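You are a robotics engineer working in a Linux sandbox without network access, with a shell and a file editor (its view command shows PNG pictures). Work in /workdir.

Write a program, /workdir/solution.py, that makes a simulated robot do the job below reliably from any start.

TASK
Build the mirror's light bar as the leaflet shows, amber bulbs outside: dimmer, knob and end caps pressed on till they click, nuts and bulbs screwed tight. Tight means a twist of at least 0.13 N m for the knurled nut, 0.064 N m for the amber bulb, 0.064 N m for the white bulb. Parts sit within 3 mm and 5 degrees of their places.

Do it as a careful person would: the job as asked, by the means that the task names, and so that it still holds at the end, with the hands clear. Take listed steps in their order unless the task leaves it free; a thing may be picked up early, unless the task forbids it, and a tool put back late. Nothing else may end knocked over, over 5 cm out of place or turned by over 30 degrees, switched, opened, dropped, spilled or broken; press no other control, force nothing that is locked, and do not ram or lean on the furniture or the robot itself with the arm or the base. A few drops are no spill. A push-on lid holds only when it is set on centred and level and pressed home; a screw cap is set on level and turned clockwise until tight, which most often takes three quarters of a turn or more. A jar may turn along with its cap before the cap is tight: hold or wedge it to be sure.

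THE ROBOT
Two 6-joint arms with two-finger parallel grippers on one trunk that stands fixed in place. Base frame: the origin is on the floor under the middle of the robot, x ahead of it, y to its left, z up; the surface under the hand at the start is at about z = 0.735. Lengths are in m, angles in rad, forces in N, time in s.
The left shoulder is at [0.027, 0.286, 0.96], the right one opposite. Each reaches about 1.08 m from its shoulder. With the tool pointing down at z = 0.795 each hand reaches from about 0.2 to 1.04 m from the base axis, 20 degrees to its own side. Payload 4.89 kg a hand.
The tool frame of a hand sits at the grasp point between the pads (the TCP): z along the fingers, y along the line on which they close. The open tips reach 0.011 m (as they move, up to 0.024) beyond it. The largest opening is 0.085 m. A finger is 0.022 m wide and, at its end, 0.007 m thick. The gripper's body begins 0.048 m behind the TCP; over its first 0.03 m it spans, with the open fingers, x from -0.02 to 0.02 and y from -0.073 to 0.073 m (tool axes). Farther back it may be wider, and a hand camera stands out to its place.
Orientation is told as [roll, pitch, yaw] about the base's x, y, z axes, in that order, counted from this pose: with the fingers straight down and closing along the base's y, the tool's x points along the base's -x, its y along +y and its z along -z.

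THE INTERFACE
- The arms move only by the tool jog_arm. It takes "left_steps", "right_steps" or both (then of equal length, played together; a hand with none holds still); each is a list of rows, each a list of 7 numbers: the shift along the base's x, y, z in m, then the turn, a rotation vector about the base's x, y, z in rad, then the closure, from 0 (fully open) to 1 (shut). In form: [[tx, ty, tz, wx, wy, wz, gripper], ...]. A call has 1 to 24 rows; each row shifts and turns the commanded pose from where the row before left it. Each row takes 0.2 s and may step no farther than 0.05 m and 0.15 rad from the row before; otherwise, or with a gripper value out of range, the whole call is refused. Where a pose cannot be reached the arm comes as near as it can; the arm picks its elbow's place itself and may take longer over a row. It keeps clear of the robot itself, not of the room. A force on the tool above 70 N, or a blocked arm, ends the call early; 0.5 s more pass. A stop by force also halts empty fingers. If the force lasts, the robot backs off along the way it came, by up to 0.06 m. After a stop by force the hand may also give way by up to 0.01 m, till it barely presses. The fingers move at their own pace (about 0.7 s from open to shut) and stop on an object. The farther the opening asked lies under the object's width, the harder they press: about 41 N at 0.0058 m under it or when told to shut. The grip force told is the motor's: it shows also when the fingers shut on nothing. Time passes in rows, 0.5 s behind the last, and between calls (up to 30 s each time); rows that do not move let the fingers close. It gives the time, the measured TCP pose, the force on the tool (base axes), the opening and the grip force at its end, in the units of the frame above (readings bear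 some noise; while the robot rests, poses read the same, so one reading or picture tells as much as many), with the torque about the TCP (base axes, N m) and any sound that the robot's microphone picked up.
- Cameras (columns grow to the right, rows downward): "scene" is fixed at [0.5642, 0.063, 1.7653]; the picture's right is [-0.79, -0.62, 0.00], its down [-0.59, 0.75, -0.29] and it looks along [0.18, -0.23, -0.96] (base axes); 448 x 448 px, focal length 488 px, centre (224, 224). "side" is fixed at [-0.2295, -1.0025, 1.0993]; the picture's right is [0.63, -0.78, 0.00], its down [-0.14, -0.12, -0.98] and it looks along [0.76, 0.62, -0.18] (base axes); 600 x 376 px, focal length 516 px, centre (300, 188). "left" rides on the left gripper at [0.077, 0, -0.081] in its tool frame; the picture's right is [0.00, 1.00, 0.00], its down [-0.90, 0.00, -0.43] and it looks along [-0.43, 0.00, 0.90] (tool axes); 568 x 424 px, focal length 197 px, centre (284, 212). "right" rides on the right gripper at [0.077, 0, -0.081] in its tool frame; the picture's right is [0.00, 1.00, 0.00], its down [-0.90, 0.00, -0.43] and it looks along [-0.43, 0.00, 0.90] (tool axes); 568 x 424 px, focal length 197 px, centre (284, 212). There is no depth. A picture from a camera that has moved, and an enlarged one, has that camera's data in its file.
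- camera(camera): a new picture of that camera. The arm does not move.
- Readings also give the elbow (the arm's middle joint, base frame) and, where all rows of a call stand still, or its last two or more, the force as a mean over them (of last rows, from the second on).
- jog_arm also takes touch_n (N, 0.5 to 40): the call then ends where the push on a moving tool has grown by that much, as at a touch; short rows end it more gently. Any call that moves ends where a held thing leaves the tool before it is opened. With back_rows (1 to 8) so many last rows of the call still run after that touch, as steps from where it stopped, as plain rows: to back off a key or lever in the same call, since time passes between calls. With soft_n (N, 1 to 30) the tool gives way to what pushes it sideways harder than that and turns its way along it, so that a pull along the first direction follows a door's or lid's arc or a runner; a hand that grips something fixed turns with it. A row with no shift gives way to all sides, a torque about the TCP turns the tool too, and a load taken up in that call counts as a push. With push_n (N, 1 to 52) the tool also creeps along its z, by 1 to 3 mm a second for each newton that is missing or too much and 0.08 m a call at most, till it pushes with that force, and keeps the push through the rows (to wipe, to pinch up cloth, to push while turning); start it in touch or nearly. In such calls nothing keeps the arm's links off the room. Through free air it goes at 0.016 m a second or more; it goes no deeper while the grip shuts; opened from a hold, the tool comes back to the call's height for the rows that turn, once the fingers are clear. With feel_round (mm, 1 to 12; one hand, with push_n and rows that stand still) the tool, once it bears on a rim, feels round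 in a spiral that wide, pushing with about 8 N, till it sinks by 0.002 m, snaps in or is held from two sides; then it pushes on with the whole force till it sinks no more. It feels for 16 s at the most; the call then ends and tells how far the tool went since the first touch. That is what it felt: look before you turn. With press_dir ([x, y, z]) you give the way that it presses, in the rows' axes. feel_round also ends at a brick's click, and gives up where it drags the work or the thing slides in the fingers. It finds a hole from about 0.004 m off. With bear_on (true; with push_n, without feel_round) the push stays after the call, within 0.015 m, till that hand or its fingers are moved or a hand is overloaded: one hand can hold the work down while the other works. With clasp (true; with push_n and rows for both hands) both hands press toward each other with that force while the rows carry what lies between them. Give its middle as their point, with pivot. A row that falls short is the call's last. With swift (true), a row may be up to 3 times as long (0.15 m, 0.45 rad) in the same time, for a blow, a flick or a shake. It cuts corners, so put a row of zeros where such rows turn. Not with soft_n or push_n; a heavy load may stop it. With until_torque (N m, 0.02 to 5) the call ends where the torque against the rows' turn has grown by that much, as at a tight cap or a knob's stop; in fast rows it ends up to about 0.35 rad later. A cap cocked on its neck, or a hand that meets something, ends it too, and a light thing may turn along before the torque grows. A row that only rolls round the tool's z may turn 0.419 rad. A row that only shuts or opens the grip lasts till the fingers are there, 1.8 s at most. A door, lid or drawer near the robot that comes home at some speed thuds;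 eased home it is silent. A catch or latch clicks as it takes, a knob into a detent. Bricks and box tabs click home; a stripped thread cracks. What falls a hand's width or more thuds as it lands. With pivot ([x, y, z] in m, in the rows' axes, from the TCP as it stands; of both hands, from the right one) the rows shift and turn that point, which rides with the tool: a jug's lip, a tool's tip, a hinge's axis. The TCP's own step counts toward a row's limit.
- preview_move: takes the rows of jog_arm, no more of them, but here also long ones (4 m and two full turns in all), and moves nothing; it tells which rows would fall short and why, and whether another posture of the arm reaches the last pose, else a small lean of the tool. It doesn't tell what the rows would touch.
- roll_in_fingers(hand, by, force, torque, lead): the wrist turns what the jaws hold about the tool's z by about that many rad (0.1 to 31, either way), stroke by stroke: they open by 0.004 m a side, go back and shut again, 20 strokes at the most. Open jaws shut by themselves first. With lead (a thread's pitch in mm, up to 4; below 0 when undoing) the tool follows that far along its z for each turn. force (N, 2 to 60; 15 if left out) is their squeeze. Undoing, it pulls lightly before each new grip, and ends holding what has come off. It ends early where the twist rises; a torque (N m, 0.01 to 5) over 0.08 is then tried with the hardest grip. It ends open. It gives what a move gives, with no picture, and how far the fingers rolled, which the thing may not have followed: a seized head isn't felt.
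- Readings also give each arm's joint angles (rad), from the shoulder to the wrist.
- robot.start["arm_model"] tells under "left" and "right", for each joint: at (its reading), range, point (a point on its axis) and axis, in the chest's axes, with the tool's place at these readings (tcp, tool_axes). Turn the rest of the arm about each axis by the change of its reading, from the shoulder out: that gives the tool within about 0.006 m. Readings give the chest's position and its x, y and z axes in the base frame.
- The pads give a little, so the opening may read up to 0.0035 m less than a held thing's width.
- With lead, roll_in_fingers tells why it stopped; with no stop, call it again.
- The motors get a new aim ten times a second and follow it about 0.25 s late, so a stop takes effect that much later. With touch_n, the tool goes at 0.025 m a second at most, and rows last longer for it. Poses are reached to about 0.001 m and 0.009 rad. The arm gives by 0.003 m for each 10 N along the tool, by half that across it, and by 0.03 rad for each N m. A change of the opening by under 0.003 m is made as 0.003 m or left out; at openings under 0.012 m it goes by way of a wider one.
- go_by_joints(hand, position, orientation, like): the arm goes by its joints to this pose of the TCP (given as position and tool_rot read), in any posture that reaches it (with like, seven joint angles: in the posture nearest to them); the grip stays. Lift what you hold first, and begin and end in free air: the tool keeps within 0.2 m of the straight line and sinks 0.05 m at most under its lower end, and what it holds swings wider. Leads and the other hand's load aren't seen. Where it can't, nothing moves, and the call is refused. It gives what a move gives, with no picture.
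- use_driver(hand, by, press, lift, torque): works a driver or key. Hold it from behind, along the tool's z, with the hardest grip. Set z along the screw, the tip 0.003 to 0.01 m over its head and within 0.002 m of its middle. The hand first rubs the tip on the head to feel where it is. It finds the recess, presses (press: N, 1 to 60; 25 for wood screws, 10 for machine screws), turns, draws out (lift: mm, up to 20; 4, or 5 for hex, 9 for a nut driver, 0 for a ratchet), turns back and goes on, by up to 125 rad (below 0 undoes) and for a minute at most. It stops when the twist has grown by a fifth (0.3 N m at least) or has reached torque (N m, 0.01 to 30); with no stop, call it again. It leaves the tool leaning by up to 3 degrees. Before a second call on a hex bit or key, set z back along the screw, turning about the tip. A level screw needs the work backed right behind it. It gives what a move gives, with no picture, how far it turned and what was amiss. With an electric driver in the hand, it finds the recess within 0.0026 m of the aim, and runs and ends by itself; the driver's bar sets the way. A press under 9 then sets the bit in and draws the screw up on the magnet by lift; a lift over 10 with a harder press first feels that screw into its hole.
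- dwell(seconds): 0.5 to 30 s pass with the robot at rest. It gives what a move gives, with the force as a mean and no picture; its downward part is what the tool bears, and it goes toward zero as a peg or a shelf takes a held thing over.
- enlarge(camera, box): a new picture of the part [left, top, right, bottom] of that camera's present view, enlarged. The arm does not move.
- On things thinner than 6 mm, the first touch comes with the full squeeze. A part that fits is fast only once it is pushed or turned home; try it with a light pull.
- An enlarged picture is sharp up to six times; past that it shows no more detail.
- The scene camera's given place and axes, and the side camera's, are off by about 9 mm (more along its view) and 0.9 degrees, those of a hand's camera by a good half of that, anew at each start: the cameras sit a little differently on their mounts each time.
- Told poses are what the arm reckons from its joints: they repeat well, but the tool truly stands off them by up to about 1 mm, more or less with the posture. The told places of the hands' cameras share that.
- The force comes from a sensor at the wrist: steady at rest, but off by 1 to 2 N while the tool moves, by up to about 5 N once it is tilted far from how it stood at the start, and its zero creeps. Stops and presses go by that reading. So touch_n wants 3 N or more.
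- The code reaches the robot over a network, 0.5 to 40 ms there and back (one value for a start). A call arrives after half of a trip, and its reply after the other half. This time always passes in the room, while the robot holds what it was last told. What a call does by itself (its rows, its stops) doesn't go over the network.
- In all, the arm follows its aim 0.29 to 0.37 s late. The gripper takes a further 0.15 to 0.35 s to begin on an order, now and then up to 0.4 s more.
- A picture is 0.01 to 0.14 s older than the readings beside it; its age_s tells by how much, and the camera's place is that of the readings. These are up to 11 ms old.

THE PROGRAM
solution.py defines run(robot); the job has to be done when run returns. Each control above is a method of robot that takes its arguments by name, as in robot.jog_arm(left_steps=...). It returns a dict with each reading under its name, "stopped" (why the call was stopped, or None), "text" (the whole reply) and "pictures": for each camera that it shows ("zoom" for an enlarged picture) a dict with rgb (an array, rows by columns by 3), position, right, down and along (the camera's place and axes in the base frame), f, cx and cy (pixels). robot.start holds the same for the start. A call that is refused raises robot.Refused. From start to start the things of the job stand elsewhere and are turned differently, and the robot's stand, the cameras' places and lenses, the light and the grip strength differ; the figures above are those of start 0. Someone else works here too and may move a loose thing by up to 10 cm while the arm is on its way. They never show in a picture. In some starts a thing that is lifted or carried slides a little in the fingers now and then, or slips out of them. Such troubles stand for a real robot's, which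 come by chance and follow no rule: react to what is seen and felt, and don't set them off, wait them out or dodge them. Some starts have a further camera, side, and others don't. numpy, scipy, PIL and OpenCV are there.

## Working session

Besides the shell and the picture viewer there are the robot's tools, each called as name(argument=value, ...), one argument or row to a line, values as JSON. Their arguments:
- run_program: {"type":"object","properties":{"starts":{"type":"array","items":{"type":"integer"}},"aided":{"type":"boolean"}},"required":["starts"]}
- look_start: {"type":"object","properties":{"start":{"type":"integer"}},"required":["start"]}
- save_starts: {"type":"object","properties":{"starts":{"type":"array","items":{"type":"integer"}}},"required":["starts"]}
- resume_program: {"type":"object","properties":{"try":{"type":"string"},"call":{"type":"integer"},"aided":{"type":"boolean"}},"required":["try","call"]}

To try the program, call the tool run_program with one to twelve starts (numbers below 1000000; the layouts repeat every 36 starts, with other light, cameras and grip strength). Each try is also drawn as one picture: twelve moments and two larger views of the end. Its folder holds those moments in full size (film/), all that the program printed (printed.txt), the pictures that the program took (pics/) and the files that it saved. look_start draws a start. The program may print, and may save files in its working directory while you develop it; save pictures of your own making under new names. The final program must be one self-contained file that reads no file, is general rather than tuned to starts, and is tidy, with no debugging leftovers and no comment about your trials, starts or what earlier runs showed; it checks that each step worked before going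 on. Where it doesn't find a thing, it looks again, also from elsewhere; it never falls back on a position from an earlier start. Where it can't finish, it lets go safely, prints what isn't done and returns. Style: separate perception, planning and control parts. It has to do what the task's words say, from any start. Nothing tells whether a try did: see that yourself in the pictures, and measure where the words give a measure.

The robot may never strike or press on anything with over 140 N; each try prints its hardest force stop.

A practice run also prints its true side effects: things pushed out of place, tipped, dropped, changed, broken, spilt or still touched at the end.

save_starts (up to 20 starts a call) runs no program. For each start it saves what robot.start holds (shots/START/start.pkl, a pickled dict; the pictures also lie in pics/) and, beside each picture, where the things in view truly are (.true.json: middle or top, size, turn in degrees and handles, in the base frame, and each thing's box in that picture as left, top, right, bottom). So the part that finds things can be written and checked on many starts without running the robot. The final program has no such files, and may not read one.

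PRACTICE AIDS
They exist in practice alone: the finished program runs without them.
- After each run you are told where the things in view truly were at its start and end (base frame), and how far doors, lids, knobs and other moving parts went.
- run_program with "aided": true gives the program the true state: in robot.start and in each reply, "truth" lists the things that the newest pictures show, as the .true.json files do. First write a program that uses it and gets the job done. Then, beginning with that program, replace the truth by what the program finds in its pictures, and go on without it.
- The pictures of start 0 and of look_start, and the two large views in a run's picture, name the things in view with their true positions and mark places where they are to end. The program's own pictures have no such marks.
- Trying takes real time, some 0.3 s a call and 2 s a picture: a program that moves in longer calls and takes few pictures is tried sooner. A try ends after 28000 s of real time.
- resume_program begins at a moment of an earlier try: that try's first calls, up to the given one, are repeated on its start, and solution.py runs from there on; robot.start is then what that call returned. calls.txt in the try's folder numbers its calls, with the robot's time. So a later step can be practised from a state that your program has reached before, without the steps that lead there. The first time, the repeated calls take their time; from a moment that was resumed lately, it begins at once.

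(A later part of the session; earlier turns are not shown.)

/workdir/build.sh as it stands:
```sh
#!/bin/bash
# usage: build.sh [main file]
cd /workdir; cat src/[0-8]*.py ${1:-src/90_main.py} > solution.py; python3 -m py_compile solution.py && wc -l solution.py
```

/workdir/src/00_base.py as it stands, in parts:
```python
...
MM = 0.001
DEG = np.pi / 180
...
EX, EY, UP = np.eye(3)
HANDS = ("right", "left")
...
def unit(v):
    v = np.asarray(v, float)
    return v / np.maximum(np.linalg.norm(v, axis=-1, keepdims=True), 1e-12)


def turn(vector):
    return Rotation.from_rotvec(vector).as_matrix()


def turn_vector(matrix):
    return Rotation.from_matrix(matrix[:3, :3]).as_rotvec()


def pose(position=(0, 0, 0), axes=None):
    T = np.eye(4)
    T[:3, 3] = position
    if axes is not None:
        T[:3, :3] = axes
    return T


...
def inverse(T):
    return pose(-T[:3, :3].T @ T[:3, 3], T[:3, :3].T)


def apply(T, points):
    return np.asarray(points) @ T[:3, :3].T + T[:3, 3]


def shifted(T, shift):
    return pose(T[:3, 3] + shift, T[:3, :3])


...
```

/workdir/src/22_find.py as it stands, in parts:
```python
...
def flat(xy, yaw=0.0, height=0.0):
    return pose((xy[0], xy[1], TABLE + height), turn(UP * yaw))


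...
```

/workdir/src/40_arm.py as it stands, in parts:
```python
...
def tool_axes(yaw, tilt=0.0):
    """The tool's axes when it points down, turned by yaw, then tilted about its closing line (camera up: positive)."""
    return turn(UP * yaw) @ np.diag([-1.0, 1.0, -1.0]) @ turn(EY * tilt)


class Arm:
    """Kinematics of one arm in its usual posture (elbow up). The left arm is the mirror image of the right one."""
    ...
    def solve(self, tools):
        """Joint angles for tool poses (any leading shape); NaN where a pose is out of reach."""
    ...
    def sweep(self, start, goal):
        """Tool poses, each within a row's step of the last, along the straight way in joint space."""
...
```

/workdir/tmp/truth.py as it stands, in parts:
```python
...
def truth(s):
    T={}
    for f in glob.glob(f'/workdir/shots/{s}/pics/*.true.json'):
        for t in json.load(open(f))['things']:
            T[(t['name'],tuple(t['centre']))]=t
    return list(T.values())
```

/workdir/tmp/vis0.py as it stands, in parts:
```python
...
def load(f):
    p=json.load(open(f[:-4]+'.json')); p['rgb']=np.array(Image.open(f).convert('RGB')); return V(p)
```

```bash
cd /workdir && cat src/20_view.py src/22_find.py
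```

```text
# ======================================================================================================================
# PERCEPTION
# ======================================================================================================================

CAMERA_ON_TOOL = pose((0.077, 0, -0.0817), Rotation.from_matrix(
    np.array([[0, 1, 0], [-0.9026, 0, -0.4305], [-0.4305, 0, 0.9026]]).T).as_matrix())


class View:
    """A picture of a hand's camera, with the hand's pose. `mounts` holds each camera's pose on its tool."""

    def __init__(self, picture, hand, tool, opening, mounts):
        self.rgb = np.ascontiguousarray(picture["rgb"])
        self.f = float(picture["f"])
        self.centre = np.array([picture["cx"], picture["cy"]], float) - 0.5
        self.hand, self.tool, self.opening, self.mounts = hand, tool, opening, mounts
        self.size = np.array(self.rgb.shape[1::-1])
        self.smooth = cv2.GaussianBlur(self.rgb.astype(np.float32), (0, 0), 0.8)
        self.ink = -np.log(self.smooth.min(2) + 40)
        self.clear = self.beside_gripper()

    def beside_gripper(self):
        """A mask of the pixels that the gripper surely leaves free."""
        mount = self.mounts[self.hand]
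        margin = 0.008 if mount is CAMERA_ON_TOOL else 0.0012
        hidden = np.zeros(self.rgb.shape[:2], np.uint8)
        for points in gripper_pieces(self.opening)[:7]:
            grown = (points[:, None] + margin * np.vstack([np.eye(3), -np.eye(3)])).reshape(-1, 3)
            self.paint(hidden, apply(self.tool, grown), 1)
        return 1 - hidden

    @property
    def camera(self):
        return self.tool @ self.mounts[self.hand]

    def pixels(self, in_camera):
        return self.centre + self.f * in_camera[..., :2] / np.maximum(in_camera[..., 2:], 0.005)

    def project(self, points):
        return self.pixels(apply(inverse(self.camera), points))

    def on_plane(self, pixels, z):
        rays = np.concatenate([(pixels - self.centre) / self.f, np.ones_like(pixels[..., :1])], -1)
        rays = rays @ self.camera[:3, :3].T
        return self.camera[:3, 3] + rays * (z - self.camera[2, 3]) / np.minimum(rays[..., 2:], -1e-3)

    def scale(self, point):
        """Pixels for each metre at a point."""
        return self.f / max(apply(inverse(self.camera), point)[2], 0.02)

    def sample(self, image, pixels, nearest=False):
        return cv2.remap(image, pixels[..., 0].astype(np.float32), pixels[..., 1].astype(np.float32),
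                         cv2.INTER_NEAREST if nearest else cv2.INTER_LINEAR, borderMode=cv2.BORDER_CONSTANT)

    def paint(self, image, points, value):
        """Fill the outline of a convex set of points."""
        hull = cv2.convexHull(np.clip(self.project(points), -2e4, 2e4).astype(np.float32))
        cv2.fillConvexPoly(image, np.round(hull * 16).astype(np.int32), value, shift=4)


@dataclass
class Edges:
    """Points of a shape's outline, with where the picture shows them."""
    points: np.ndarray
    normals: np.ndarray
    found: np.ndarray
    tried: int


def visible_outline(view, shape, to_camera, blockers):
    """Points, normals and tones of the outlines of a shape that nothing hides."""
    def project(points):
        return view.pixels(apply(to_camera, points))

    eye = inverse(to_camera)[:3, 3]
    rows = [np.zeros((0, 6))]
    for piece in shape.solids + shape.bores:
        is_bore = isinstance(piece, Bore)
        if not piece.tone or (is_bore and not piece.faces(eye)):
            continue
        if not is_bore and apply(to_camera, piece.points)[:, 2].min() < 0.01:
            continue
        points, normals = piece.outline(project, 3.0)
        keep = np.all((project(points) > 2) & (project(points) < view.size - 3), 1)
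        for other in shape.solids + blockers:
            if not keep.any():
                break
            if other is not piece and not (is_bore and other is piece.piece):
                limit = np.inf if other.tone == piece.tone and not is_bore else 0.997
                keep[keep] = ~(other.entry(eye, points[keep], 0.0002) < limit)
        rows.append(np.c_[points, normals, np.full(len(points), piece.tone)][keep])
    rows = np.vstack(rows)
    return rows[:, :3], rows[:, 3:5], rows[:, 5]


def find_edges(view, shape, to_camera, reach, blockers=(), in_hand=False):
    """Search the picture across a shape's outline, up to `reach` to either side."""
    points, normals, tones = visible_outline(view, shape, to_camera, list(blockers))
    if not len(points):
        return Edges(points, normals, np.zeros((0, 2)), 0)
    in_camera = apply(to_camera, points)
    pixels = view.pixels(in_camera)
    widths = np.maximum(reach * view.f / in_camera[:, 2], 2.5)[:, None]
    offsets = np.arange(-np.ceil(widths.max()) - 2, np.ceil(widths.max()) + 2.1, 0.5)
    line = pixels[:, None] + offsets[:, None] * normals[:, None]
    along = normals[:, None, ::-1] * (1, -1)
    ink = sum(view.sample(view.ink, line + k * along) for k in (-1, 0, 1)) / 3
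    free = view.sample(np.ones_like(view.clear) if in_hand else view.clear, line, nearest=True) > 0
    free &= np.all((line > 1) & (line < view.size - 2), 2)
    drop = (ink[:, :-4] - ink[:, 4:]) * tones[:, None] * (free[:, :-4] & free[:, 4:])
    offsets = offsets[2:-2]
    peaks = (drop >= np.roll(drop, 1, 1)) & (drop >= np.roll(drop, -1, 1)) & (np.abs(offsets) <= widths)
    merit = np.sqrt(np.maximum(drop, 0)) * peaks * (1 - 0.5 * (offsets / widths) ** 2)
    best = np.clip(merit.argmax(1), 1, len(offsets) - 2)
    rows = np.arange(len(points))
    before, top, after = drop[rows, best - 1], drop[rows, best], drop[rows, best + 1]
    offset = offsets[best] + 0.25 * (before - after) / np.minimum(before - 2 * top + after, -1e-6)
    seen = free[:, free.shape[1] // 2]
    good = seen & (top > 0.045) & (merit[rows, best] > 0)
    return Edges(points[good], normals[good], (pixels + offset[:, None] * normals)[good], int(seen.sum()))


@dataclass
class Sighting:
    """A shape in a view; `to_camera` gives its pose in the camera's frame for the numbers being fitted."""
    view: View
    shape: Shape
    to_camera: callable
    blockers: tuple = ()
    in_hand: bool = False


@dataclass
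class Fit:
    x: np.ndarray
    support: float
    count: int
    spread: np.ndarray


def fit_edges(sightings, sigmas, reaches):
    """Find the numbers, near zero within their sigmas, that lay the shapes' outlines on the pictures' edges."""
    sigmas = np.asarray(sigmas, float)
    x, normal = np.zeros(len(sigmas)), np.eye(len(sigmas))
    for reach in reaches:
        edges = [find_edges(s.view, s.shape, s.to_camera(x * sigmas), reach, s.blockers, s.in_hand) for s in sightings]
        tried = sum(e.tried for e in edges)
        if sum(len(e.points) for e in edges) < 8:
            return Fit(x * sigmas, 0.0, 0, sigmas)
        scales = np.concatenate([s.view.f / apply(s.to_camera(x * sigmas), e.points)[:, 2]
                                 for s, e in zip(sightings, edges)])

        def misses(x):
            return np.concatenate([
                np.sum((s.view.pixels(apply(s.to_camera(x * sigmas), e.points)) - e.found) * e.normals, 1)
                for s, e in zip(sightings, edges)])

        noise = np.hypot(0.7, 0.0002 * scales)
        miss = misses(x)
        jacobian = np.array([(misses(x + 1e-3 * axis) - miss) * 1e3 for axis in np.eye(len(x))]).T
        step = np.zeros(len(x))
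        for width in np.geomspace(0.7, 0.2, 6):
            weight = 1 / (1 + ((miss + jacobian @ step) / np.maximum(width * reach * scales, 0.6)) ** 2) ** 2
            weight /= 4 * noise ** 2
            normal = jacobian.T @ (weight[:, None] * jacobian) + np.eye(len(x))
            step = -np.linalg.solve(normal, jacobian.T @ (weight * miss) + x)
        x = x + step
    close = np.abs(misses(x)) < np.hypot(1.0, 0.0004 * scales)
    return Fit(x * sigmas, close.sum() / max(tried, 1), int(close.sum()),
               np.sqrt(np.diag(np.linalg.inv(normal))) * sigmas)


class Grid:
    """A patch of the bench in square cells, rows along x and columns along y."""

    def __init__(self, low, high, cell=0.002):
        self.low, self.cell = np.array(low[:2], float), cell
        xs, ys = (np.arange(a, b, cell) for a, b in zip(low[:2], high[:2]))
        self.xy = np.stack(np.meshgrid(xs, ys, indexing="ij"), -1)
        self.shape = self.xy.shape[:2]

    def index(self, points):
        cells = np.round((np.asarray(points)[..., :2] - self.low) / self.cell).astype(int)
        return tuple(np.clip(cells[..., k], 0, self.shape[k] - 1) for k in (0, 1))

    def pixels(self, view, z):
        return view.project(np.dstack([self.xy, np.full(self.shape, z)]))

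    def footprint(self, points):
        mask = np.zeros(self.shape, np.uint8)
        hull = cv2.convexHull(((points[:, 1::-1] - self.low[::-1]) / self.cell).astype(np.float32))
        cv2.fillConvexPoly(mask, np.round(hull * 16).astype(np.int32), 1, shift=4)
        return mask > 0

    def kernel(self, test, reach):
        """An averaging filter over the cells, at (x, y) in mm from its middle, that pass the test."""
        span = np.arange(-int(reach * MM / self.cell) - 1, int(reach * MM / self.cell) + 2) * self.cell / MM
        mask = test(*np.meshgrid(span, span, indexing="ij")).astype(np.float32)
        return mask / mask.sum()

    def annulus(self, inner, outer):
        return self.kernel(lambda x, y: (np.hypot(x, y) >= inner) & (np.hypot(x, y) <= outer), outer)

    def peaks(self, score, least, apart, count):
        """Cells where a score has its highest local tops."""
        size = 2 * int(apart / self.cell) + 1
        cells = np.argwhere((score >= cv2.dilate(score, np.ones((size, size)))) & (score > least))
        return [tuple(c) for c in sorted(cells, key=lambda c: -score[tuple(c)])[:count]]


BENCH = Grid((0.36, -0.9), (1.26, 0.6))


def correlate(image, kernel):
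    return cv2.filter2D(image, -1, kernel[:, :], borderType=cv2.BORDER_REPLICATE)


def flat(xy, yaw=0.0, height=0.0):
    return pose((xy[0], xy[1], TABLE + height), turn(UP * yaw))


# For the long parts: the places and the height of their holes, and the radii of a hole's core and of its rim.
HOLE_ROWS = {"rail": (SOCKETS, SOCKET_TOP - 1, 5, (9.5, 12)),
             "cover": (SOCKETS, COVER_HEIGHT - 1, 11, (17, 23)),
             "rack": (RACK_HOLES, RACK_TOP, 5, (10, 16))}


def hole_rows(view, kind):
    """Guesses (contrast, pose) at a long part, from a row of four dark holes in one picture."""
    places, height, core, rim = HOLE_ROWS[kind]
    pixels = BENCH.pixels(view, TABLE + height * MM)
    ink, seen = view.sample(view.ink, pixels), view.sample(view.clear, pixels, nearest=True)
    ring = correlate(ink, BENCH.annulus(*rim))
    uneven = np.sqrt(np.maximum(correlate(ink * ink, BENCH.annulus(*rim)) - ring ** 2, 0))
    score = correlate(ink, BENCH.annulus(0, core)) - ring - 0.7 * uneven
    score[cv2.erode(seen, np.ones((11, 11))) == 0] = 0
    spots = BENCH.peaks(score, 0.15, 0.012, 40)
    loose = cv2.dilate(score, np.ones((3, 3)))
    guesses = []
    for a, b in itertools.combinations([BENCH.xy[spot] for spot in spots], 2):
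        if abs(np.linalg.norm(b - a) / ((places[-1] - places[0]) * MM) - 1) < 0.06:
            contrasts = loose[BENCH.index(a + np.linspace(0, 1, 4)[:, None] * (b - a))]
            if contrasts.min() > 0.15:
                guesses.append((contrasts.min() + contrasts.mean(), flat((a + b) / 2, heading((b - a) * np.sign((b - a)[1])))))
    return guesses


def fit_on_bench(views, shape, guess, reaches, sigmas=(0.01, 0.01, 0.0003, 1e-5, 1e-5, 0.1), blockers=()):
    """Refine a pose, in turns about the base's axes. Gives the pose and the fit."""
    def placed(x):
        return pose(guess[:3, 3] + x[:3], turn(x[3:]) @ guess[:3, :3])

    fit = fit_edges([Sighting(v, shape, lambda x, back=inverse(v.camera): back @ placed(x), blockers) for v in views],
                    sigmas, np.array(reaches) * MM)
    return placed(fit.x), fit


def find_long_part(views, kind):
    """The pose of the rail, the cover or the rack, or None."""
    guesses = sorted(((*g, view) for view in views for g in hole_rows(view, kind)), key=lambda g: -g[0])
    for _, guess, view in guesses[:6]:
        place, fit = fit_on_bench([view], SHAPES[kind], guess, (6, 3, 2, 1.5), (0.01, 0.01, 0.005, 0.01, 0.01, 0.05))
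        if fit.support > 0.55:
            return flat(place[:2, 3], heading(place[:, 0]))
    return None


def calibrate_mount(views, things):
    """Fit a camera's pose on its tool, together with the poses of (shape, pose) pairs that lie on the bench."""
    mount = views[0].mounts[views[0].hand]

    def placed(x, k):
        dx, dy, yaw = x[7 + 3 * k:10 + 3 * k]
        return pose(things[k][1][:3, 3] + (dx, dy, x[6]), turn(UP * yaw) @ things[k][1][:3, :3])

    sightings = [Sighting(view, shape, lambda x, v=view, k=k: inverse(v.tool @ mount @ nudge(x)) @ placed(x, k))
                 for view in views for k, (shape, _) in enumerate(things)]
    fit = fit_edges(sightings, [0.005] * 3 + [0.01] * 3 + [0.0002] + [0.01, 0.01, 0.02] * len(things),
                    np.array([14, 11, 8, 5, 3, 2, 1.5, 1.2]) * MM)
    return mount @ nudge(fit.x), [placed(fit.x, k) for k in range(len(things))], fit
```

```bash
cd /workdir && cat src/40_arm.py tmp/dev.py tmp/m_collect.py tmp/s2.py tmp/truth.py
```

```text
# ======================================================================================================================
# PLANNING
# ======================================================================================================================

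def tool_axes(yaw, tilt=0.0):
    """The tool's axes when it points down, turned by yaw, then tilted about its closing line (camera up: positive)."""
    return turn(UP * yaw) @ np.diag([-1.0, 1.0, -1.0]) @ turn(EY * tilt)


class Arm:
    """Kinematics of one arm in its usual posture (elbow up). The left arm is the mirror image of the right one."""

    def __init__(self, start, hand):
        model = start["arm_model"][hand]
        self.mirror = np.array([1.0, 1.0 if hand == "right" else -1.0, 1.0])
        base, shoulder, _, elbow, wrist, bend, flange = np.array(model["point"])
        across, tcp = unit(model["axis"][1]), np.array(model["tcp"])
        self.base = base + start["chest position"]
        self.upper, self.fore = (np.linalg.norm(np.cross(b - a, across)) for a, b in ((shoulder, elbow), (elbow, wrist)))
        self.offset = abs((bend - base) @ across)
        self.link = abs((flange - bend) @ unit(model["axis"][5]))
        self.tool = abs((tcp - bend) @ unit(model["tool_axes"][2]))
        self.limits = np.delete(np.array(model["range"]), 2, 0) + np.array([[0.15, -0.1]] * 5 + [[0.08, -0.08]])
        self.limits[4] = 0.4, np.pi - 0.4

    def solve(self, tools):
        """Joint angles for tool poses (any leading shape); NaN where a pose is out of reach."""
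        x, z = tools[..., :3, 0] * self.mirror, tools[..., :3, 2] * self.mirror
        centre = (tools[..., :3, 3] - self.base) * self.mirror - self.tool * z
        with np.errstate(invalid="ignore"):
            swing = np.arctan2(centre[..., 1], centre[..., 0]) - np.arcsin(
                self.offset / np.hypot(centre[..., 0], centre[..., 1]))
            ahead = np.stack([np.cos(swing), np.sin(swing), 0 * swing], -1)
            across = np.cross(UP, ahead)
            link = unit(np.cross(z, across))
            wrist = centre - self.link * link
            out, high = np.sum(wrist * ahead, -1), wrist[..., 2]
            elbow = np.arccos((out ** 2 + high ** 2 - self.upper ** 2 - self.fore ** 2) / (2 * self.upper * self.fore))
            lift = np.arctan2(out, high) - np.arctan2(self.fore * np.sin(elbow), self.upper + self.fore * np.cos(elbow))
            dip = np.arctan2(-link[..., 2], np.sum(link * ahead, -1))
            spin = np.arctan2(-np.sum(x * np.cross(z, link), -1), -np.sum(x * link, -1))
            joints = np.stack([swing, lift, elbow, lift + elbow - dip, np.arccos(np.sum(z * across, -1)), spin], -1)
            inside = np.all((joints >= self.limits[:, 0]) & (joints <= self.limits[:, 1]), -1)
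        return np.where(inside[..., None], joints, np.nan)

    def reaches(self, tools):
        return np.isfinite(self.solve(tools)[..., 0])

    def frames(self, joints):
        """The tool's pose, and the places of the elbow, the wrist's first joint and its centre."""
        swing, lift, elbow, wrist, bend, spin = joints
        ahead = np.array([np.cos(swing), np.sin(swing), 0])
        across = np.cross(UP, ahead)
        at_elbow = self.upper * (np.sin(lift) * ahead + np.cos(lift) * UP)
        at_wrist = at_elbow + self.fore * (np.sin(lift + elbow) * ahead + np.cos(lift + elbow) * UP)
        dip = lift + elbow - wrist
        link = np.cos(dip) * ahead - np.sin(dip) * UP
        centre = at_wrist + self.offset * across + self.link * link
        z = np.cos(bend) * across + np.sin(bend) * np.cross(across, link)
        x = -np.cos(spin) * link - np.sin(spin) * np.cross(z, link)
        x, z = x * self.mirror, z * self.mirror
        places = self.base + self.mirror * np.array([at_elbow, at_wrist, centre - self.link * link, centre])
        return pose(places[-1] + self.tool * z, np.c_[x, np.cross(z, x), z]), places

    def sweep(self, start, goal):
        """Tool poses, each within a row's step of the last, along the straight way in joint space."""
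        count = 2
        while True:
            shares = np.linspace(0, 1, count + 1)[1:, None]
            tools = [self.frames(q)[0] for q in np.vstack([start, start + shares * (goal - start)])]
            worst = max(max(gap(a, b) / 0.045, np.linalg.norm(turn_vector(b @ inverse(a))) / 0.14)
                        for a, b in zip(tools, tools[1:]))
            if worst <= 1:
                return tools[1:]
            count = int(count * worst) + 1
import glob,json,pickle,sys,os
from PIL import Image
for _f in sorted(glob.glob('/workdir/src/[0-8]*.py')): exec(compile(open(_f).read(),_f,'exec'))
np.set_printoptions(precision=4,suppress=True,linewidth=170)
TOOL_DOWN=np.diag([-1.,1,-1])
def toolof(st,h): return pose(st[h+'_position'],Rotation.from_euler('xyz',st[h+'_tool_rot']).as_matrix()@TOOL_DOWN)
def loadpic(f):
    p=json.load(open(f[:-4]+'.json')); p['rgb']=np.array(Image.open(f).convert('RGB')); return p
def camtool(p): return pose(p['position'],Rotation.from_matrix(np.array([p['right'],p['down'],p['along']]).T).as_matrix())@inverse(CAMERA_ON_TOOL)
def draw(view,items,scale=1,img=None,col=(255,0,255)):
    im=cv2.resize(view.rgb,None,fx=scale,fy=scale,interpolation=cv2.INTER_CUBIC) if img is None else img
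    for shape,T in items:
        tc=inverse(view.camera)@T
        P,n,t=visible_outline(view,shape,tc,[])
        for q in view.pixels(apply(tc,P)):
            q=np.round((q+0.5)*scale-0.5).astype(int)
            if 0<=q[0]<im.shape[1] and 0<=q[1]<im.shape[0]: im[q[1],q[0]]=col
    return im
def grid(ims,nc,out='/workdir/tmp/g1.png',sc=1):
    H=max(i.shape[0] for i in ims);W=max(i.shape[1] for i in ims); nr=(len(ims)+nc-1)//nc
    o=np.zeros((nr*H,nc*W,3),np.uint8)
    for k,i in enumerate(ims):
        if i.ndim==2: i=np.dstack([i]*3)
        o[k//nc*H:k//nc*H+i.shape[0],k%nc*W:k%nc*W+i.shape[1]]=i
    if sc!=1: o=cv2.resize(o,None,fx=sc,fy=sc,interpolation=cv2.INTER_AREA)
    Image.fromarray(o).save(out)
sys.path.insert(0,'/workdir/tmp')
from truth import truth
import time

import pickle
def run(robot):
    st=[robot.start]; A={h:Arm(robot.start,h) for h in HANDS}; D=[]
    def tool(h): return pose(st[0][h+'_position'],Rotation.from_euler('xyz',st[0][h+'_tool_rot']).as_matrix()@np.diag([-1.,1,-1]))
    def go(h,T):
        q=A[h].solve(T)
        if np.isnan(q[0]): print('unreach',h,T[:3,3]); return False
        path=[tool(h)]+A[h].sweep(np.delete(st[0][h+'_joint angles'],2),q)
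        rows=[[*(b[:3,3]-a[:3,3]),*turn_vector(b@inverse(a)),0] for a,b in zip(path,path[1:])]+[[0]*7]*2
        for i in range(0,len(rows),24): st[0]=robot.jog_arm(**{h+'_steps':rows[i:i+24]})
        return True
    def pic(tag,h):
        p=robot.enlarge(camera=h,box=[95,0,473,282])['pictures']['zoom']
        D.append((tag,h,tool(h),p))
    rail=np.array([t for t in robot.start['truth'] if t['name']=='lamp rail'][0]['centre'])
    park={'left':pose((0.42,0.52,1.08),tool_axes(0)),'right':pose((0.42,-0.62,1.08),tool_axes(0))}
    for h,other,spots in (('right','left',[(0.63,-0.52),(0.82,-0.55),(0.82,-0.3),(0.63,-0.25)]),('left','right',[(0.63,-0.02),(0.78,-0.03),(0.82,0.22),(0.63,0.25)])):
        go(other,park[other])
        for x,y in spots:
            if go(h,pose((x,y,1.04),tool_axes(0))): pic('survey',h)
        side=1 if h=='left' else -1
        S=np.array([rail[0]-0.06,rail[1]+(0.2 if h=='left' else -0.05),0.92])
        for d,R in [((0,0,0),tool_axes(1.5)),((0,0,0),tool_axes(0)),((0,0,0),tool_axes(-1.5)),((0,0.03,0),turn(-EX*0.4)@tool_axes(0)),((-0.02,-0.06,0),turn(EX*0.3)@tool_axes(0,0.2))]:
            if go(h,pose(S+d,R)): pic('cal',h)
    pickle.dump(D,open('D.pkl','wb'))
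exec(open('/workdir/tmp/dev.py').read())
out={}
ims=[]
for s in (1,4,6,8,9,16):
    D=pickle.load(open(f'runs/009_start{s}/D.pkl','rb'))
    M={h:CAMERA_ON_TOOL for h in HANDS}
    Vs=[(t,View(p,h,T,0.0852,M)) for t,h,T,p in D]
    tr={t['name']:t for t in truth(s)}
    print(s,tr['lamp rail']['centre'],tr['lamp rail']['yaw'],tr['steel cover']['centre'],tr['steel cover']['yaw'])
    for h in HANDS:
        t0=time.time()
        sv=[v for t,v in Vs if v.hand==h]
        P=[find_long_part(sv,k) for k in('rail','cover')]
        th=[(SHAPES[k],p) for k,p in zip(('rail','cover'),P) if p is not None]
        m,pl,fit=calibrate_mount([v for t,v in Vs if v.hand==h and t=='cal'],th)
        print(' ',h,[None if p is None else p[:2,3] for p in P],fit.x[:7]*1000,round(fit.support,2),fit.count,[(p[:2,3],round(heading(p[:,0])/DEG,2)) for p in pl],round(time.time()-t0,1))
        M[h]=m
        v=[v for t,v in Vs if v.hand==h and t=='cal'][0]; im=draw(v,list(zip([t[0] for t in th],pl))); im[v.beside_gripper()==0]//=2; im[v.beside_gripper()==0,2]+=100; ims.append(im)
    out[s]=M
pickle.dump(out,open('tmp/mounts.pkl','wb')); grid(ims[:6],3)
import json,pickle,glob
def truth(s):
    T={}
    for f in glob.glob(f'/workdir/shots/{s}/pics/*.true.json'):
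        for t in json.load(open(f))['things']:
            T[(t['name'],tuple(t['centre']))]=t
    return list(T.values())
```

View /workdir/start0/pics/000_scene.png

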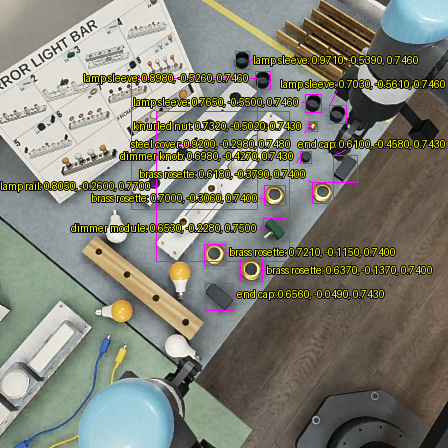

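```bash
cd /workdir && python3 -c "
import sys; sys.path.insert(0,'tmp')
from truth import truth
for t in truth(0): print({k:v for k,v in t.items() if k not in ('box',)})
" ; ls runs/008_start0 runs/008_start0/pics | head -60
```

```text
{'name': 'lamp rail', 'centre': [0.805, -0.26, 0.77], 'size': [0.414, 0.06, 0.07], 'yaw': -90.0, 'tilt': 0, 'foot_top_z': [0.735, 0.805]}
{'name': 'steel cover', 'centre': [0.92, -0.298, 0.748], 'size': [0.376, 0.058, 0.026], 'yaw': -92.0, 'tilt': 0, 'foot_top_z': [0.735, 0.761]}
{'name': 'brass rosette', 'centre': [0.637, -0.137, 0.74], 'size': [0.046, 0.046, 0.01], 'yaw': 7.0, 'tilt': 0, 'foot_top_z': [0.735, 0.745]}
{'name': 'lamp sleeve', 'centre': [0.703, -0.561, 0.746], 'size': [0.035, 0.035, 0.022], 'yaw': 63.0, 'tilt': 0, 'foot_top_z': [0.735, 0.757]}
{'name': 'brass rosette', 'centre': [0.721, -0.115, 0.74], 'size': [0.046, 0.046, 0.01], 'yaw': 136.0, 'tilt': 0, 'foot_top_z': [0.735, 0.745]}
{'name': 'lamp sleeve', 'centre': [0.765, -0.55, 0.746], 'size': [0.035, 0.035, 0.022], 'yaw': -93.0, 'tilt': 0, 'foot_top_z': [0.735, 0.757]}
{'name': 'brass rosette', 'centre': [0.618, -0.379, 0.74], 'size': [0.046, 0.046, 0.01], 'yaw': -166.0, 'tilt': 0, 'foot_top_z': [0.735, 0.745]}
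{'name': 'lamp sleeve', 'centre': [0.898, -0.526, 0.746], 'size': [0.035, 0.035, 0.022], 'yaw': -148.0, 'tilt': 0, 'foot_top_z': [0.735, 0.757]}
{'name': 'brass rosette', 'centre': [0.7, -0.306, 0.74], 'size': [0.046, 0.046, 0.01], 'yaw': 88.0, 'tilt': 0, 'foot_top_z': [0.735, 0.745]}
{'name': 'lamp sleeve', 'centre': [0.971, -0.539, 0.746], 'size': [0.035, 0.035, 0.022], 'yaw': 34.0, 'tilt': 0, 'foot_top_z': [0.735, 0.757]}
{'name': 'dimmer module', 'centre': [0.653, -0.228, 0.75], 'size': [0.044, 0.03, 0.04], 'yaw': 168.0, 'tilt': 90, 'foot_top_z': [0.735, 0.765]}
{'name': 'knurled nut', 'centre': [0.732, -0.502, 0.743], 'size': [0.019, 0.019, 0.017], 'yaw': 33.0, 'tilt': 0, 'foot_top_z': [0.735, 0.752]}
{'name': 'end cap', 'centre': [0.656, -0.049, 0.743], 'size': [0.017, 0.058, 0.028], 'yaw': 87.0, 'tilt': 90, 'foot_top_z': [0.735, 0.752]}
{'name': 'knurled nut', 'centre': [0.666, -0.484, 0.743], 'size': [0.019, 0.019, 0.017], 'yaw': 22.0, 'tilt': 0, 'foot_top_z': [0.735, 0.752]}
{'name': 'end cap', 'centre': [0.61, -0.458, 0.743], 'size': [0.017, 0.058, 0.028], 'yaw': -178.0, 'tilt': 90, 'foot_top_z': [0.735, 0.752]}
{'name': 'dimmer knob', 'centre': [0.698, -0.427, 0.743], 'size': [0.024, 0.024, 0.016], 'yaw': 48.0, 'tilt': 0, 'foot_top_z': [0.735, 0.751]}
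runs/008_start0:
D.pkl
calls.txt
film
film.png
pics
printed.txt
solution.py

runs/008_start0/pics:
000_left.json
000_left.png
000_right.json
000_right.png
000_scene.json
000_scene.png
000_side.json
000_side.png
005_right.json
005_right.png
006_zoom.json
006_zoom.png
007_zoom.json
007_zoom.png
008_zoom.json
008_zoom.png
009_zoom.json
009_zoom.png
010_zoom.json
010_zoom.png
011_zoom.json
011_zoom.png
014_right.json
014_right.png
015_zoom.json
015_zoom.png
016_zoom.json
016_zoom.png
017_zoom.json
017_zoom.png
018_zoom.json
018_zoom.png
022_right.json
022_right.png
023_zoom.json
023_zoom.png
024_zoom.json
024_zoom.png
025_zoom.json
025_zoom.png
028_right.json
028_right.png
032_right.json
032_right.png
033_zoom.json
033_zoom.png
034_zoom.json
034_zoom.png
037_right.json
037_right.png
```

```bash
cd /workdir && cat tmp/dims2.py; python3 -c "
import pickle,numpy as np
np.set_printoptions(precision=4,suppress=True)
P=pickle.load(open('tmp/P.pkl','rb')); print(P)"; cat runs/008_start0/calls.txt | head -20
```

```text
__name__='x'
exec(open('/workdir/tmp/dims.py').read())
P0=pickle.load(open('tmp/P.pkl','rb')); M['right']=mount(P0); MT=M['right']
ims=[]
def show(b,P,vs):
    for v in vs: ims.append(np.ascontiguousarray(draw(v,b(P)[0],col=(255,0,0))[::-1,::-1]))
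def tri(obs):
    A=np.zeros((3,3));b=np.zeros(3)
    for i,(u,w) in obs:
        v=Z[i]; q=np.array([567-u,423-w]); d=unit(v.camera[:3,:3]@np.r_[(q-v.centre)/v.f,1]); Q=np.eye(3)-np.outer(d,d); A+=Q; b+=Q@v.camera[:3,3]
    return np.linalg.solve(A,b)
g=tri([(15,(443,132)),(18,(437,165))]); t=tri([(15,(258,310)),(18,(252,297))]); print(g,t,np.linalg.norm(g-t),np.degrees(np.arcsin((g-t)[2]/np.linalg.norm(g-t))))
print('rack holes',tri([(15,(133,111)),(18,(143,150)),(21,(352,123))]) ,tri([(17,(300,207)),(21,(352,123))]),tri([(17,(279,352)),(21,(317,204))]),tri([(17,(315,103)),(21,(374,71))]),tri([(17,(326,24)),(21,(390,35))]))
def onp(i,u,w,z): return Z[i].on_plane(np.array([567-u,423-w],float),z)
print('corners',[onp(21,*q,0.76) for q in [(226,250),(374,249),(361,25),(429,25)]],onp(21,234,318,0.7355),onp(21,377,317,0.7355))
print('stud top',onp(2,306,137,0.79),tri([(2,(306,137)),(1,(51,151))]))
def bulb(P):
    R=P['R']; globe=[(R*np.cos(a),R*np.sin(a)) for a in np.linspace(-25,89,14)*DEG]
    z0=-R*np.sin(25*DEG)
    pr=[(R*np.cos(25*DEG),z0),(P['r1'],-16),(P['r2'],-23),(P['r3'],-30),(P['r4'],-P['zn'])]
    so=[Solid(lathe(globe,count=32),1)]+[Solid(lathe(pr[i:i+2],count=24),-1) for i in range(4)]+[Solid(lathe([(7,-P['zn']),(7,-P['L']+5),(2.5,-P['L'])],count=16),0)]
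    a=P['a']*DEG;e=P['e']*DEG; ax=np.array([np.cos(a)*np.cos(e),np.sin(a)*np.cos(e),np.sin(e)]); y=unit(np.cross(UP,ax))
    return [(Shape(so),pose(np.array([P['x'],P['y'],P['z']])*MM,np.c_[np.cross(y,ax),y,ax]))],MT
P=dict(R=22.5,r1=17,r2=13,r3=11,r4=10,zn=37,L=np.linalg.norm(g-t)*1000,x=g[0]*1000,y=g[1]*1000,z=g[2]*1000,a=heading(g-t)/DEG,e=16)
P=dims(bulb,P,[Z[15],Z[18]],[k for k in P if k not in('L','zn')],(3,2,1,1,0.5)); show(bulb,P,[Z[15],Z[18]])
def ros(P):
    return [(ring_shape([(P['r'],0),(P['r'],P['h1']),(20,P['h2']),(P['ri'],P['h3'])],[(P['ri'],P['h3']),(P['ri'],0.3)]),flat(P['x'],P['y'],0,0.5))],MT
P=dict(r=23,h1=6,h2=8.5,h3=10,ri=14,x=700,y=-306); P=dims(ros,P,[Z[3]]+C[:3]+C[6:9],list(P)); show(ros,P,[Z[3]])
def dim(P):
    so=[Solid(block((-P['l'],P['l']),(-15,15),(0,P['h']),0.7)),Solid(lathe([(3,P['h']+3),(3,P['s']-1),(2,P['s'])],count=12),-1)]
    return [(Shape(so),flat(P['x'],P['y'],P['a'],0.5)@pose((0,0,0.015),turn(-EX*np.pi/2))@pose((0,0,-0.02)))],MT
P=dict(l=22,h=16,s=40,x=653,y=-228,a=-12); P=dims(dim,P,[Z[4]]+C[1:3]+[C[4]],list(P),(3,2,1,1,.5)); show(dim,P,[Z[4],C[1]])
def cap(P):
    return [(Shape([Solid(block((-P['l'],P['l']),(-P['w'],P['w']),(0,P['h']),P['b']))]),flat(P['x'],P['y'],P['a'],0.5))],MT
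Z[22].clear[:,:160]=0
P=dict(l=29,w=14,h=17,b=1.5,x=656,y=-49,a=-3); P=dims(cap,P,[Z[20],Z[22]],list(P)); show(cap,P,[Z[20],Z[22]])
v=Z[25]; im=v.rgb.copy()
T=toolof([d for d in D if d[0]=='hand'][0][2],'right')
for x in np.arange(-0.06,0.13,0.02):
    for z in np.arange(-0.2,0.03,0.02):
        q=v.project(apply(T,[x,0,z])).round().astype(int); cv2.circle(im,tuple(q),3 if abs(x)<1e-6 or abs(z)<1e-6 else 1,(255,255,0),-1)
ims.append(im[::-1,::-1]); v=Z[26]; im=v.rgb.copy()
T=toolof([d for d in D if d[0]=='hand'][1][2],'right')
for x in np.arange(-0.08,0.09,0.02):
    for z in np.arange(-0.2,0.03,0.02):
        q=v.project(apply(T,[0,x,z])).round().astype(int); cv2.circle(im,tuple(q),3 if abs(x)<1e-6 or abs(z)<1e-6 else 1,(255,255,0),-1)
ims.append(im[::-1,::-1])
grid(ims,3)
{'m0': np.float64(2.1216983773417963), 'm1': np.float64(3.600420517693587), 'm2': np.float64(7.277665837384072), 'm3': np.float64(1.5680833918180066), 'm4': np.float64(1.4191755151202634), 'm5': np.float64(1.3121460557274578), 'sp': np.float64(94.96677687512273), 'B': np.float64(14.505461933701074), 'sr': np.float64(13.595387607754857), 'st': np.float64(69.77833181501379), 'mr': np.float64(8.254667237576433), 'lr': np.float64(7.276820280915912), 'lz': np.float64(64.9354593764039), 'pr': np.float64(1.717411277385619), 'pz': np.float64(22.746696101072864), 'px': np.float64(12.98541834478748), 'er': np.float64(2.9308108836007842), 'ez': np.float64(25.780920468459897), 'ex': np.float64(197.53235296614994), 'ey': np.float64(16.946205823311725), 'wz': np.float64(15.701879488969446), 'wy': np.float64(18.96677148797639), 'wr': np.float64(0.9740942874290468), 'h1': np.float64(14.39109828153805), 'h2': np.float64(3.631984805952768), 'h3': np.float64(4.325521253995779), 'ct': np.float64(3.0404924459063176), 'x':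 np.float64(805.0720270953518), 'y': np.float64(-259.35807305787347), 'a': np.float64(-89.95774807150559), 'z': np.float64(0.5496970251394256), 'cx': np.float64(920.2212920905305), 'cy': np.float64(-297.8229036309226), 'ca': np.float64(-91.89621328666624)}
1 2.1 s jog_arm
2 4.0 s jog_arm
3 5.1 s jog_arm
4 5.1 s camera
5 5.2 s enlarge
6 5.2 s enlarge
7 5.2 s enlarge
8 5.2 s enlarge
9 5.2 s enlarge
10 5.2 s enlarge
11 6.9 s jog_arm
12 8.0 s jog_arm
13 8.0 s camera
14 8.0 s enlarge
15 8.0 s enlarge
16 8.1 s enlarge
17 8.1 s enlarge
18 10.3 s jog_arm
19 11.4 s jog_arm
20 11.4 s camera
```

View /workdir/tmp/leaf.png

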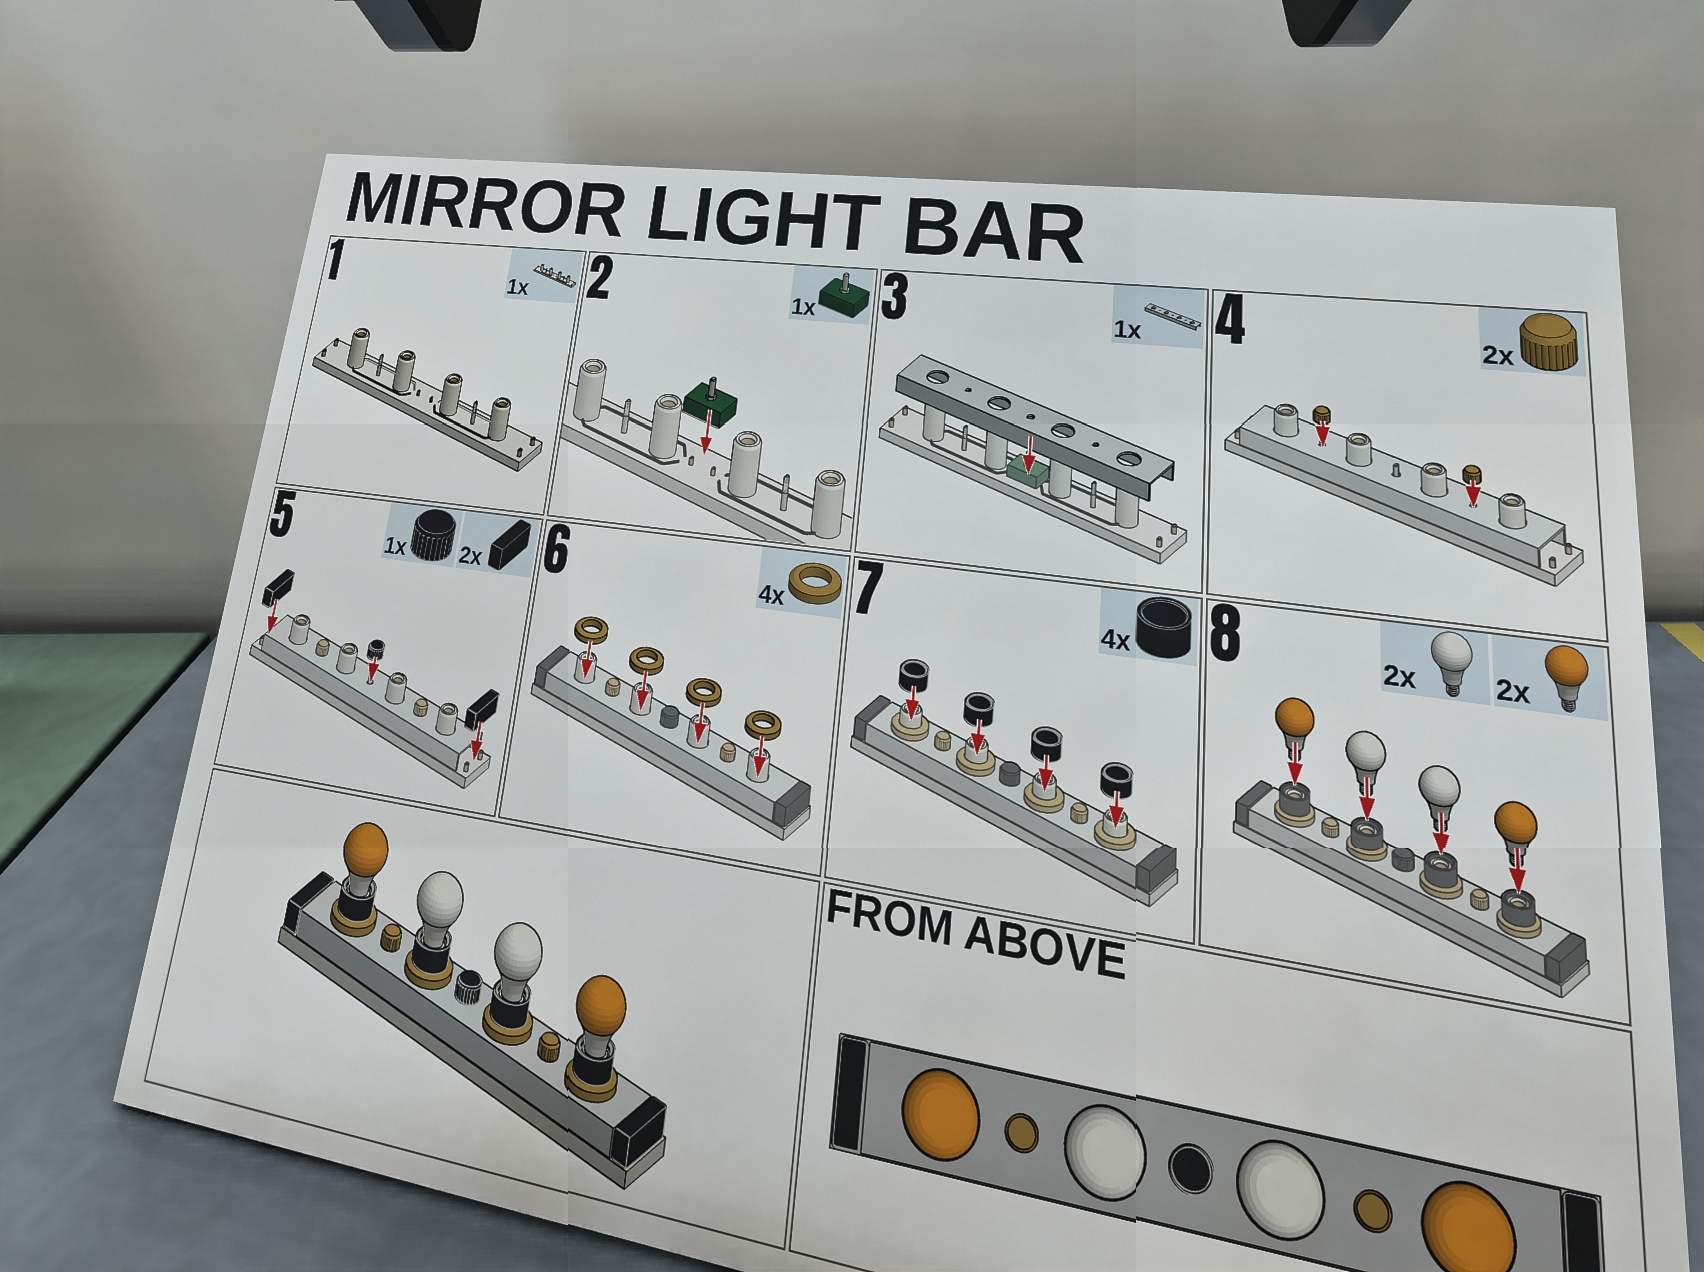

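```bash
cd /workdir && cat > tmp/xlib.py <<'EOF'

import pickle
np.set_printoptions(precision=4,suppress=True,linewidth=170)
class X:
    def __init__(s,robot,start=None):
        s.r=robot; s.st=robot.start; s.g={h:0.0 for h in HANDS}; s.D=[]
        s.A={h:Arm(START0 if 'arm_model' not in robot.start else robot.start,h) for h in HANDS}
        for h in HANDS:
            s.g[h]=float(np.clip(1-s.st[h+'_opening']/0.0852,0,1))
            if s.st[h+'_grasp_force']>5: s.g[h]=min(1,s.g[h]+0.08)
    def tool(s,h): return pose(s.st[h+'_position'],Rotation.from_euler('xyz',s.st[h+'_tool_rot']).as_matrix()@np.diag([-1.,1,-1]))
    def say(s,tag,h='right'):
        t=s.st; txt=[l for l in t['text'].split('\n') if not l.startswith(('left_','right_','chest','t:'))]
        print(tag,np.array(t[h+'_position']),'F',np.round(t[h+'_wrist_force'],1),'T',np.round(t[h+'_torque'],3),'op',t[h+'_opening'],'gf',t[h+'_grasp_force'],' | '.join(txt)[:400])
    def rows(s,h,rows,**k):
        for i in range(0,len(rows),24):
            s.st=s.r.jog_arm(**{h+'_steps':[[float(v) for v in r] for r in rows[i:i+24]]},**k)
            if s.st['stopped']: break
    def go(s,h,T):
        q=s.A[h].solve(T)
        if np.isnan(q[0]): print('unreach',h,T[:3,3]); raise SystemExit
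        path=[s.tool(h)]+s.A[h].sweep(np.delete(s.st[h+'_joint angles'],2),q)
        s.rows(h,[[*(b[:3,3]-a[:3,3]),*turn_vector(b@inverse(a)),s.g[h]] for a,b in zip(path,path[1:])]+[[0]*6+[s.g[h]]])
        if s.st['stopped']: s.say('go stopped',h)
        s.line(h,T)
    def line(s,h,T,step=0.02,**k):
        a=s.tool(h); d=T[:3,3]-a[:3,3]; w=turn_vector(T@inverse(a))
        n=int(max(np.linalg.norm(d)/step,np.linalg.norm(w)/0.1))+1
        s.rows(h,[[*(d/n),*(w/n),s.g[h]]]*n+([] if 'touch_n' in k else [[0]*6+[s.g[h]]]),**k)
    def by(s,h,d,step=0.02,**k): s.line(h,shifted(s.tool(h),np.array(d,float)),step,**k)
    def grip(s,h,w):
        s.g[h]=float(np.clip(1-w/0.0852,0,1)); s.rows(h,[[0]*6+[s.g[h]]]*2)
    def still(s,h,n,**k): s.rows(h,[[0]*6+[s.g[h]]]*n,**k)
    def pic(s,tag,h,box=(95,0,473,282)):
        p=s.r.enlarge(camera=h,box=list(box))['pictures']['zoom']; s.D.append((tag,h,s.tool(h),s.st[h+'_opening'],p)); pickle.dump(s.D,open('D.pkl','wb'))
def toolR(z,y):
    z=unit(z); y=unit(y-(y@z)*z); return np.c_[np.cross(y,z),y,z]
RAIL=flat((0.80507,-0.25936),-89.958*DEG+np.pi,0.0003)
def onrail(x,y,z): return apply(RAIL,np.array([x,y,z])*MM)
EOF
python3 - <<'EOF'
import pickle
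s=pickle.load(open('/workdir/shots/0/start.pkl','rb'))
open('/workdir/tmp/xlib.py','a').write('START0='+repr({'arm_model':s['arm_model'],'chest position':list(s['chest position'])})+'\n')
EOF
cat > tmp/m1.py <<'EOF'
def run(robot):
    x=X(robot); h='right'
    x.go('left',pose((0.42,0.52,1.08),tool_axes(0)))
    x.go(h,pose((0.65,-0.23,0.9),tool_axes(0))); x.say('hover')
    for i in range(5):
        x.rows(h,[[0.0002,0,0,0,0,0.002,0]]); print(x.st['right_position'],x.st['right_tool_rot'])
    for i in range(3):
        x.still(h,1); print(x.st['right_position'],x.st['right_tool_rot'])
    print(x.st['text']); print(x.st.keys())
    s=turn(UP*-12*DEG)@EY; l=turn(UP*-12*DEG)@EX
    body=np.array([0.653,-0.228,0.75])-0.011*s
    a=40*DEG
    z=-np.cos(a)*UP-np.sin(a)*s
    R=toolR(z,l)
    if R[2,0]>0: R=toolR(z,-l)
    G=pose(body-z*0.013,R)
    print('G',G[:3,3])
    x.grip(h,0.062)
    x.go(h,shifted(G,UP*0.09)); x.pic('hover',h)
    x.line(h,G,touch_n=8); x.say('down'); x.line(h,G); x.say('down')
    x.grip(h,0.036); x.say('grip'); x.pic('grip',h)
    x.by(h,(0,0,0.1)); x.say('up'); x.pic('up',h)
    # pose of part in tool
    P=pose(body,np.c_[l,np.cross(s,l),s])
    inhand=inverse(G)@P
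    Q=pose((0.66,-0.22,0.744),np.c_[l,np.cross(UP,l),UP])
    T=Q@inverse(inhand); print('T',T[:3,3])
    x.go(h,shifted(T,UP*0.09)); x.pic('over',h)
    x.line(h,shifted(T,UP*0.01)); x.line(h,shifted(T,-UP*0.005),step=0.002,touch_n=4); x.say('set')
    x.grip(h,0.058); x.say('open'); x.by(h,(0,0,0.09)); x.pic('left',h)
    x.grip(h,0.05)
    G=pose(Q[:3,3]+UP*0.018,toolR(-UP,np.cross(UP,l)))
    x.go(h,shifted(G,UP*0.09)); x.pic('hover2',h)
    x.line(h,G); x.say('down'); x.grip(h,0.022); x.say('grip'); x.pic('grip',h)
    x.by(h,(0,0,0.12)); x.pic('up',h)
    T=pose(onrail(0,0,15+27),toolR(-UP,RAIL[:3,1]))
    x.go(h,shifted(T,UP*0.1)); x.pic('over',h)
    x.line(h,shifted(T,UP*0.014)); x.line(h,shifted(T,UP*0.014)); x.pic('near',h); x.say('near')
    x.line(h,shifted(T,-UP*0.003),step=0.001,touch_n=4); x.say('touch'); print('T',T[:3,3])
    for f in (6,10,15,20,25,30):
        x.still(h,8,push_n=f); x.say(f'push {f}')
    x.pic('pushed',h)
    x.grip(h,0.045); x.by(h,(0,0,0.12)); x.pic('end',h)
EOF
cat tmp/xlib.py tmp/m1.py > tmp/mm.py; ./build.sh tmp/mm.py
```

```text
710 solution.py
```

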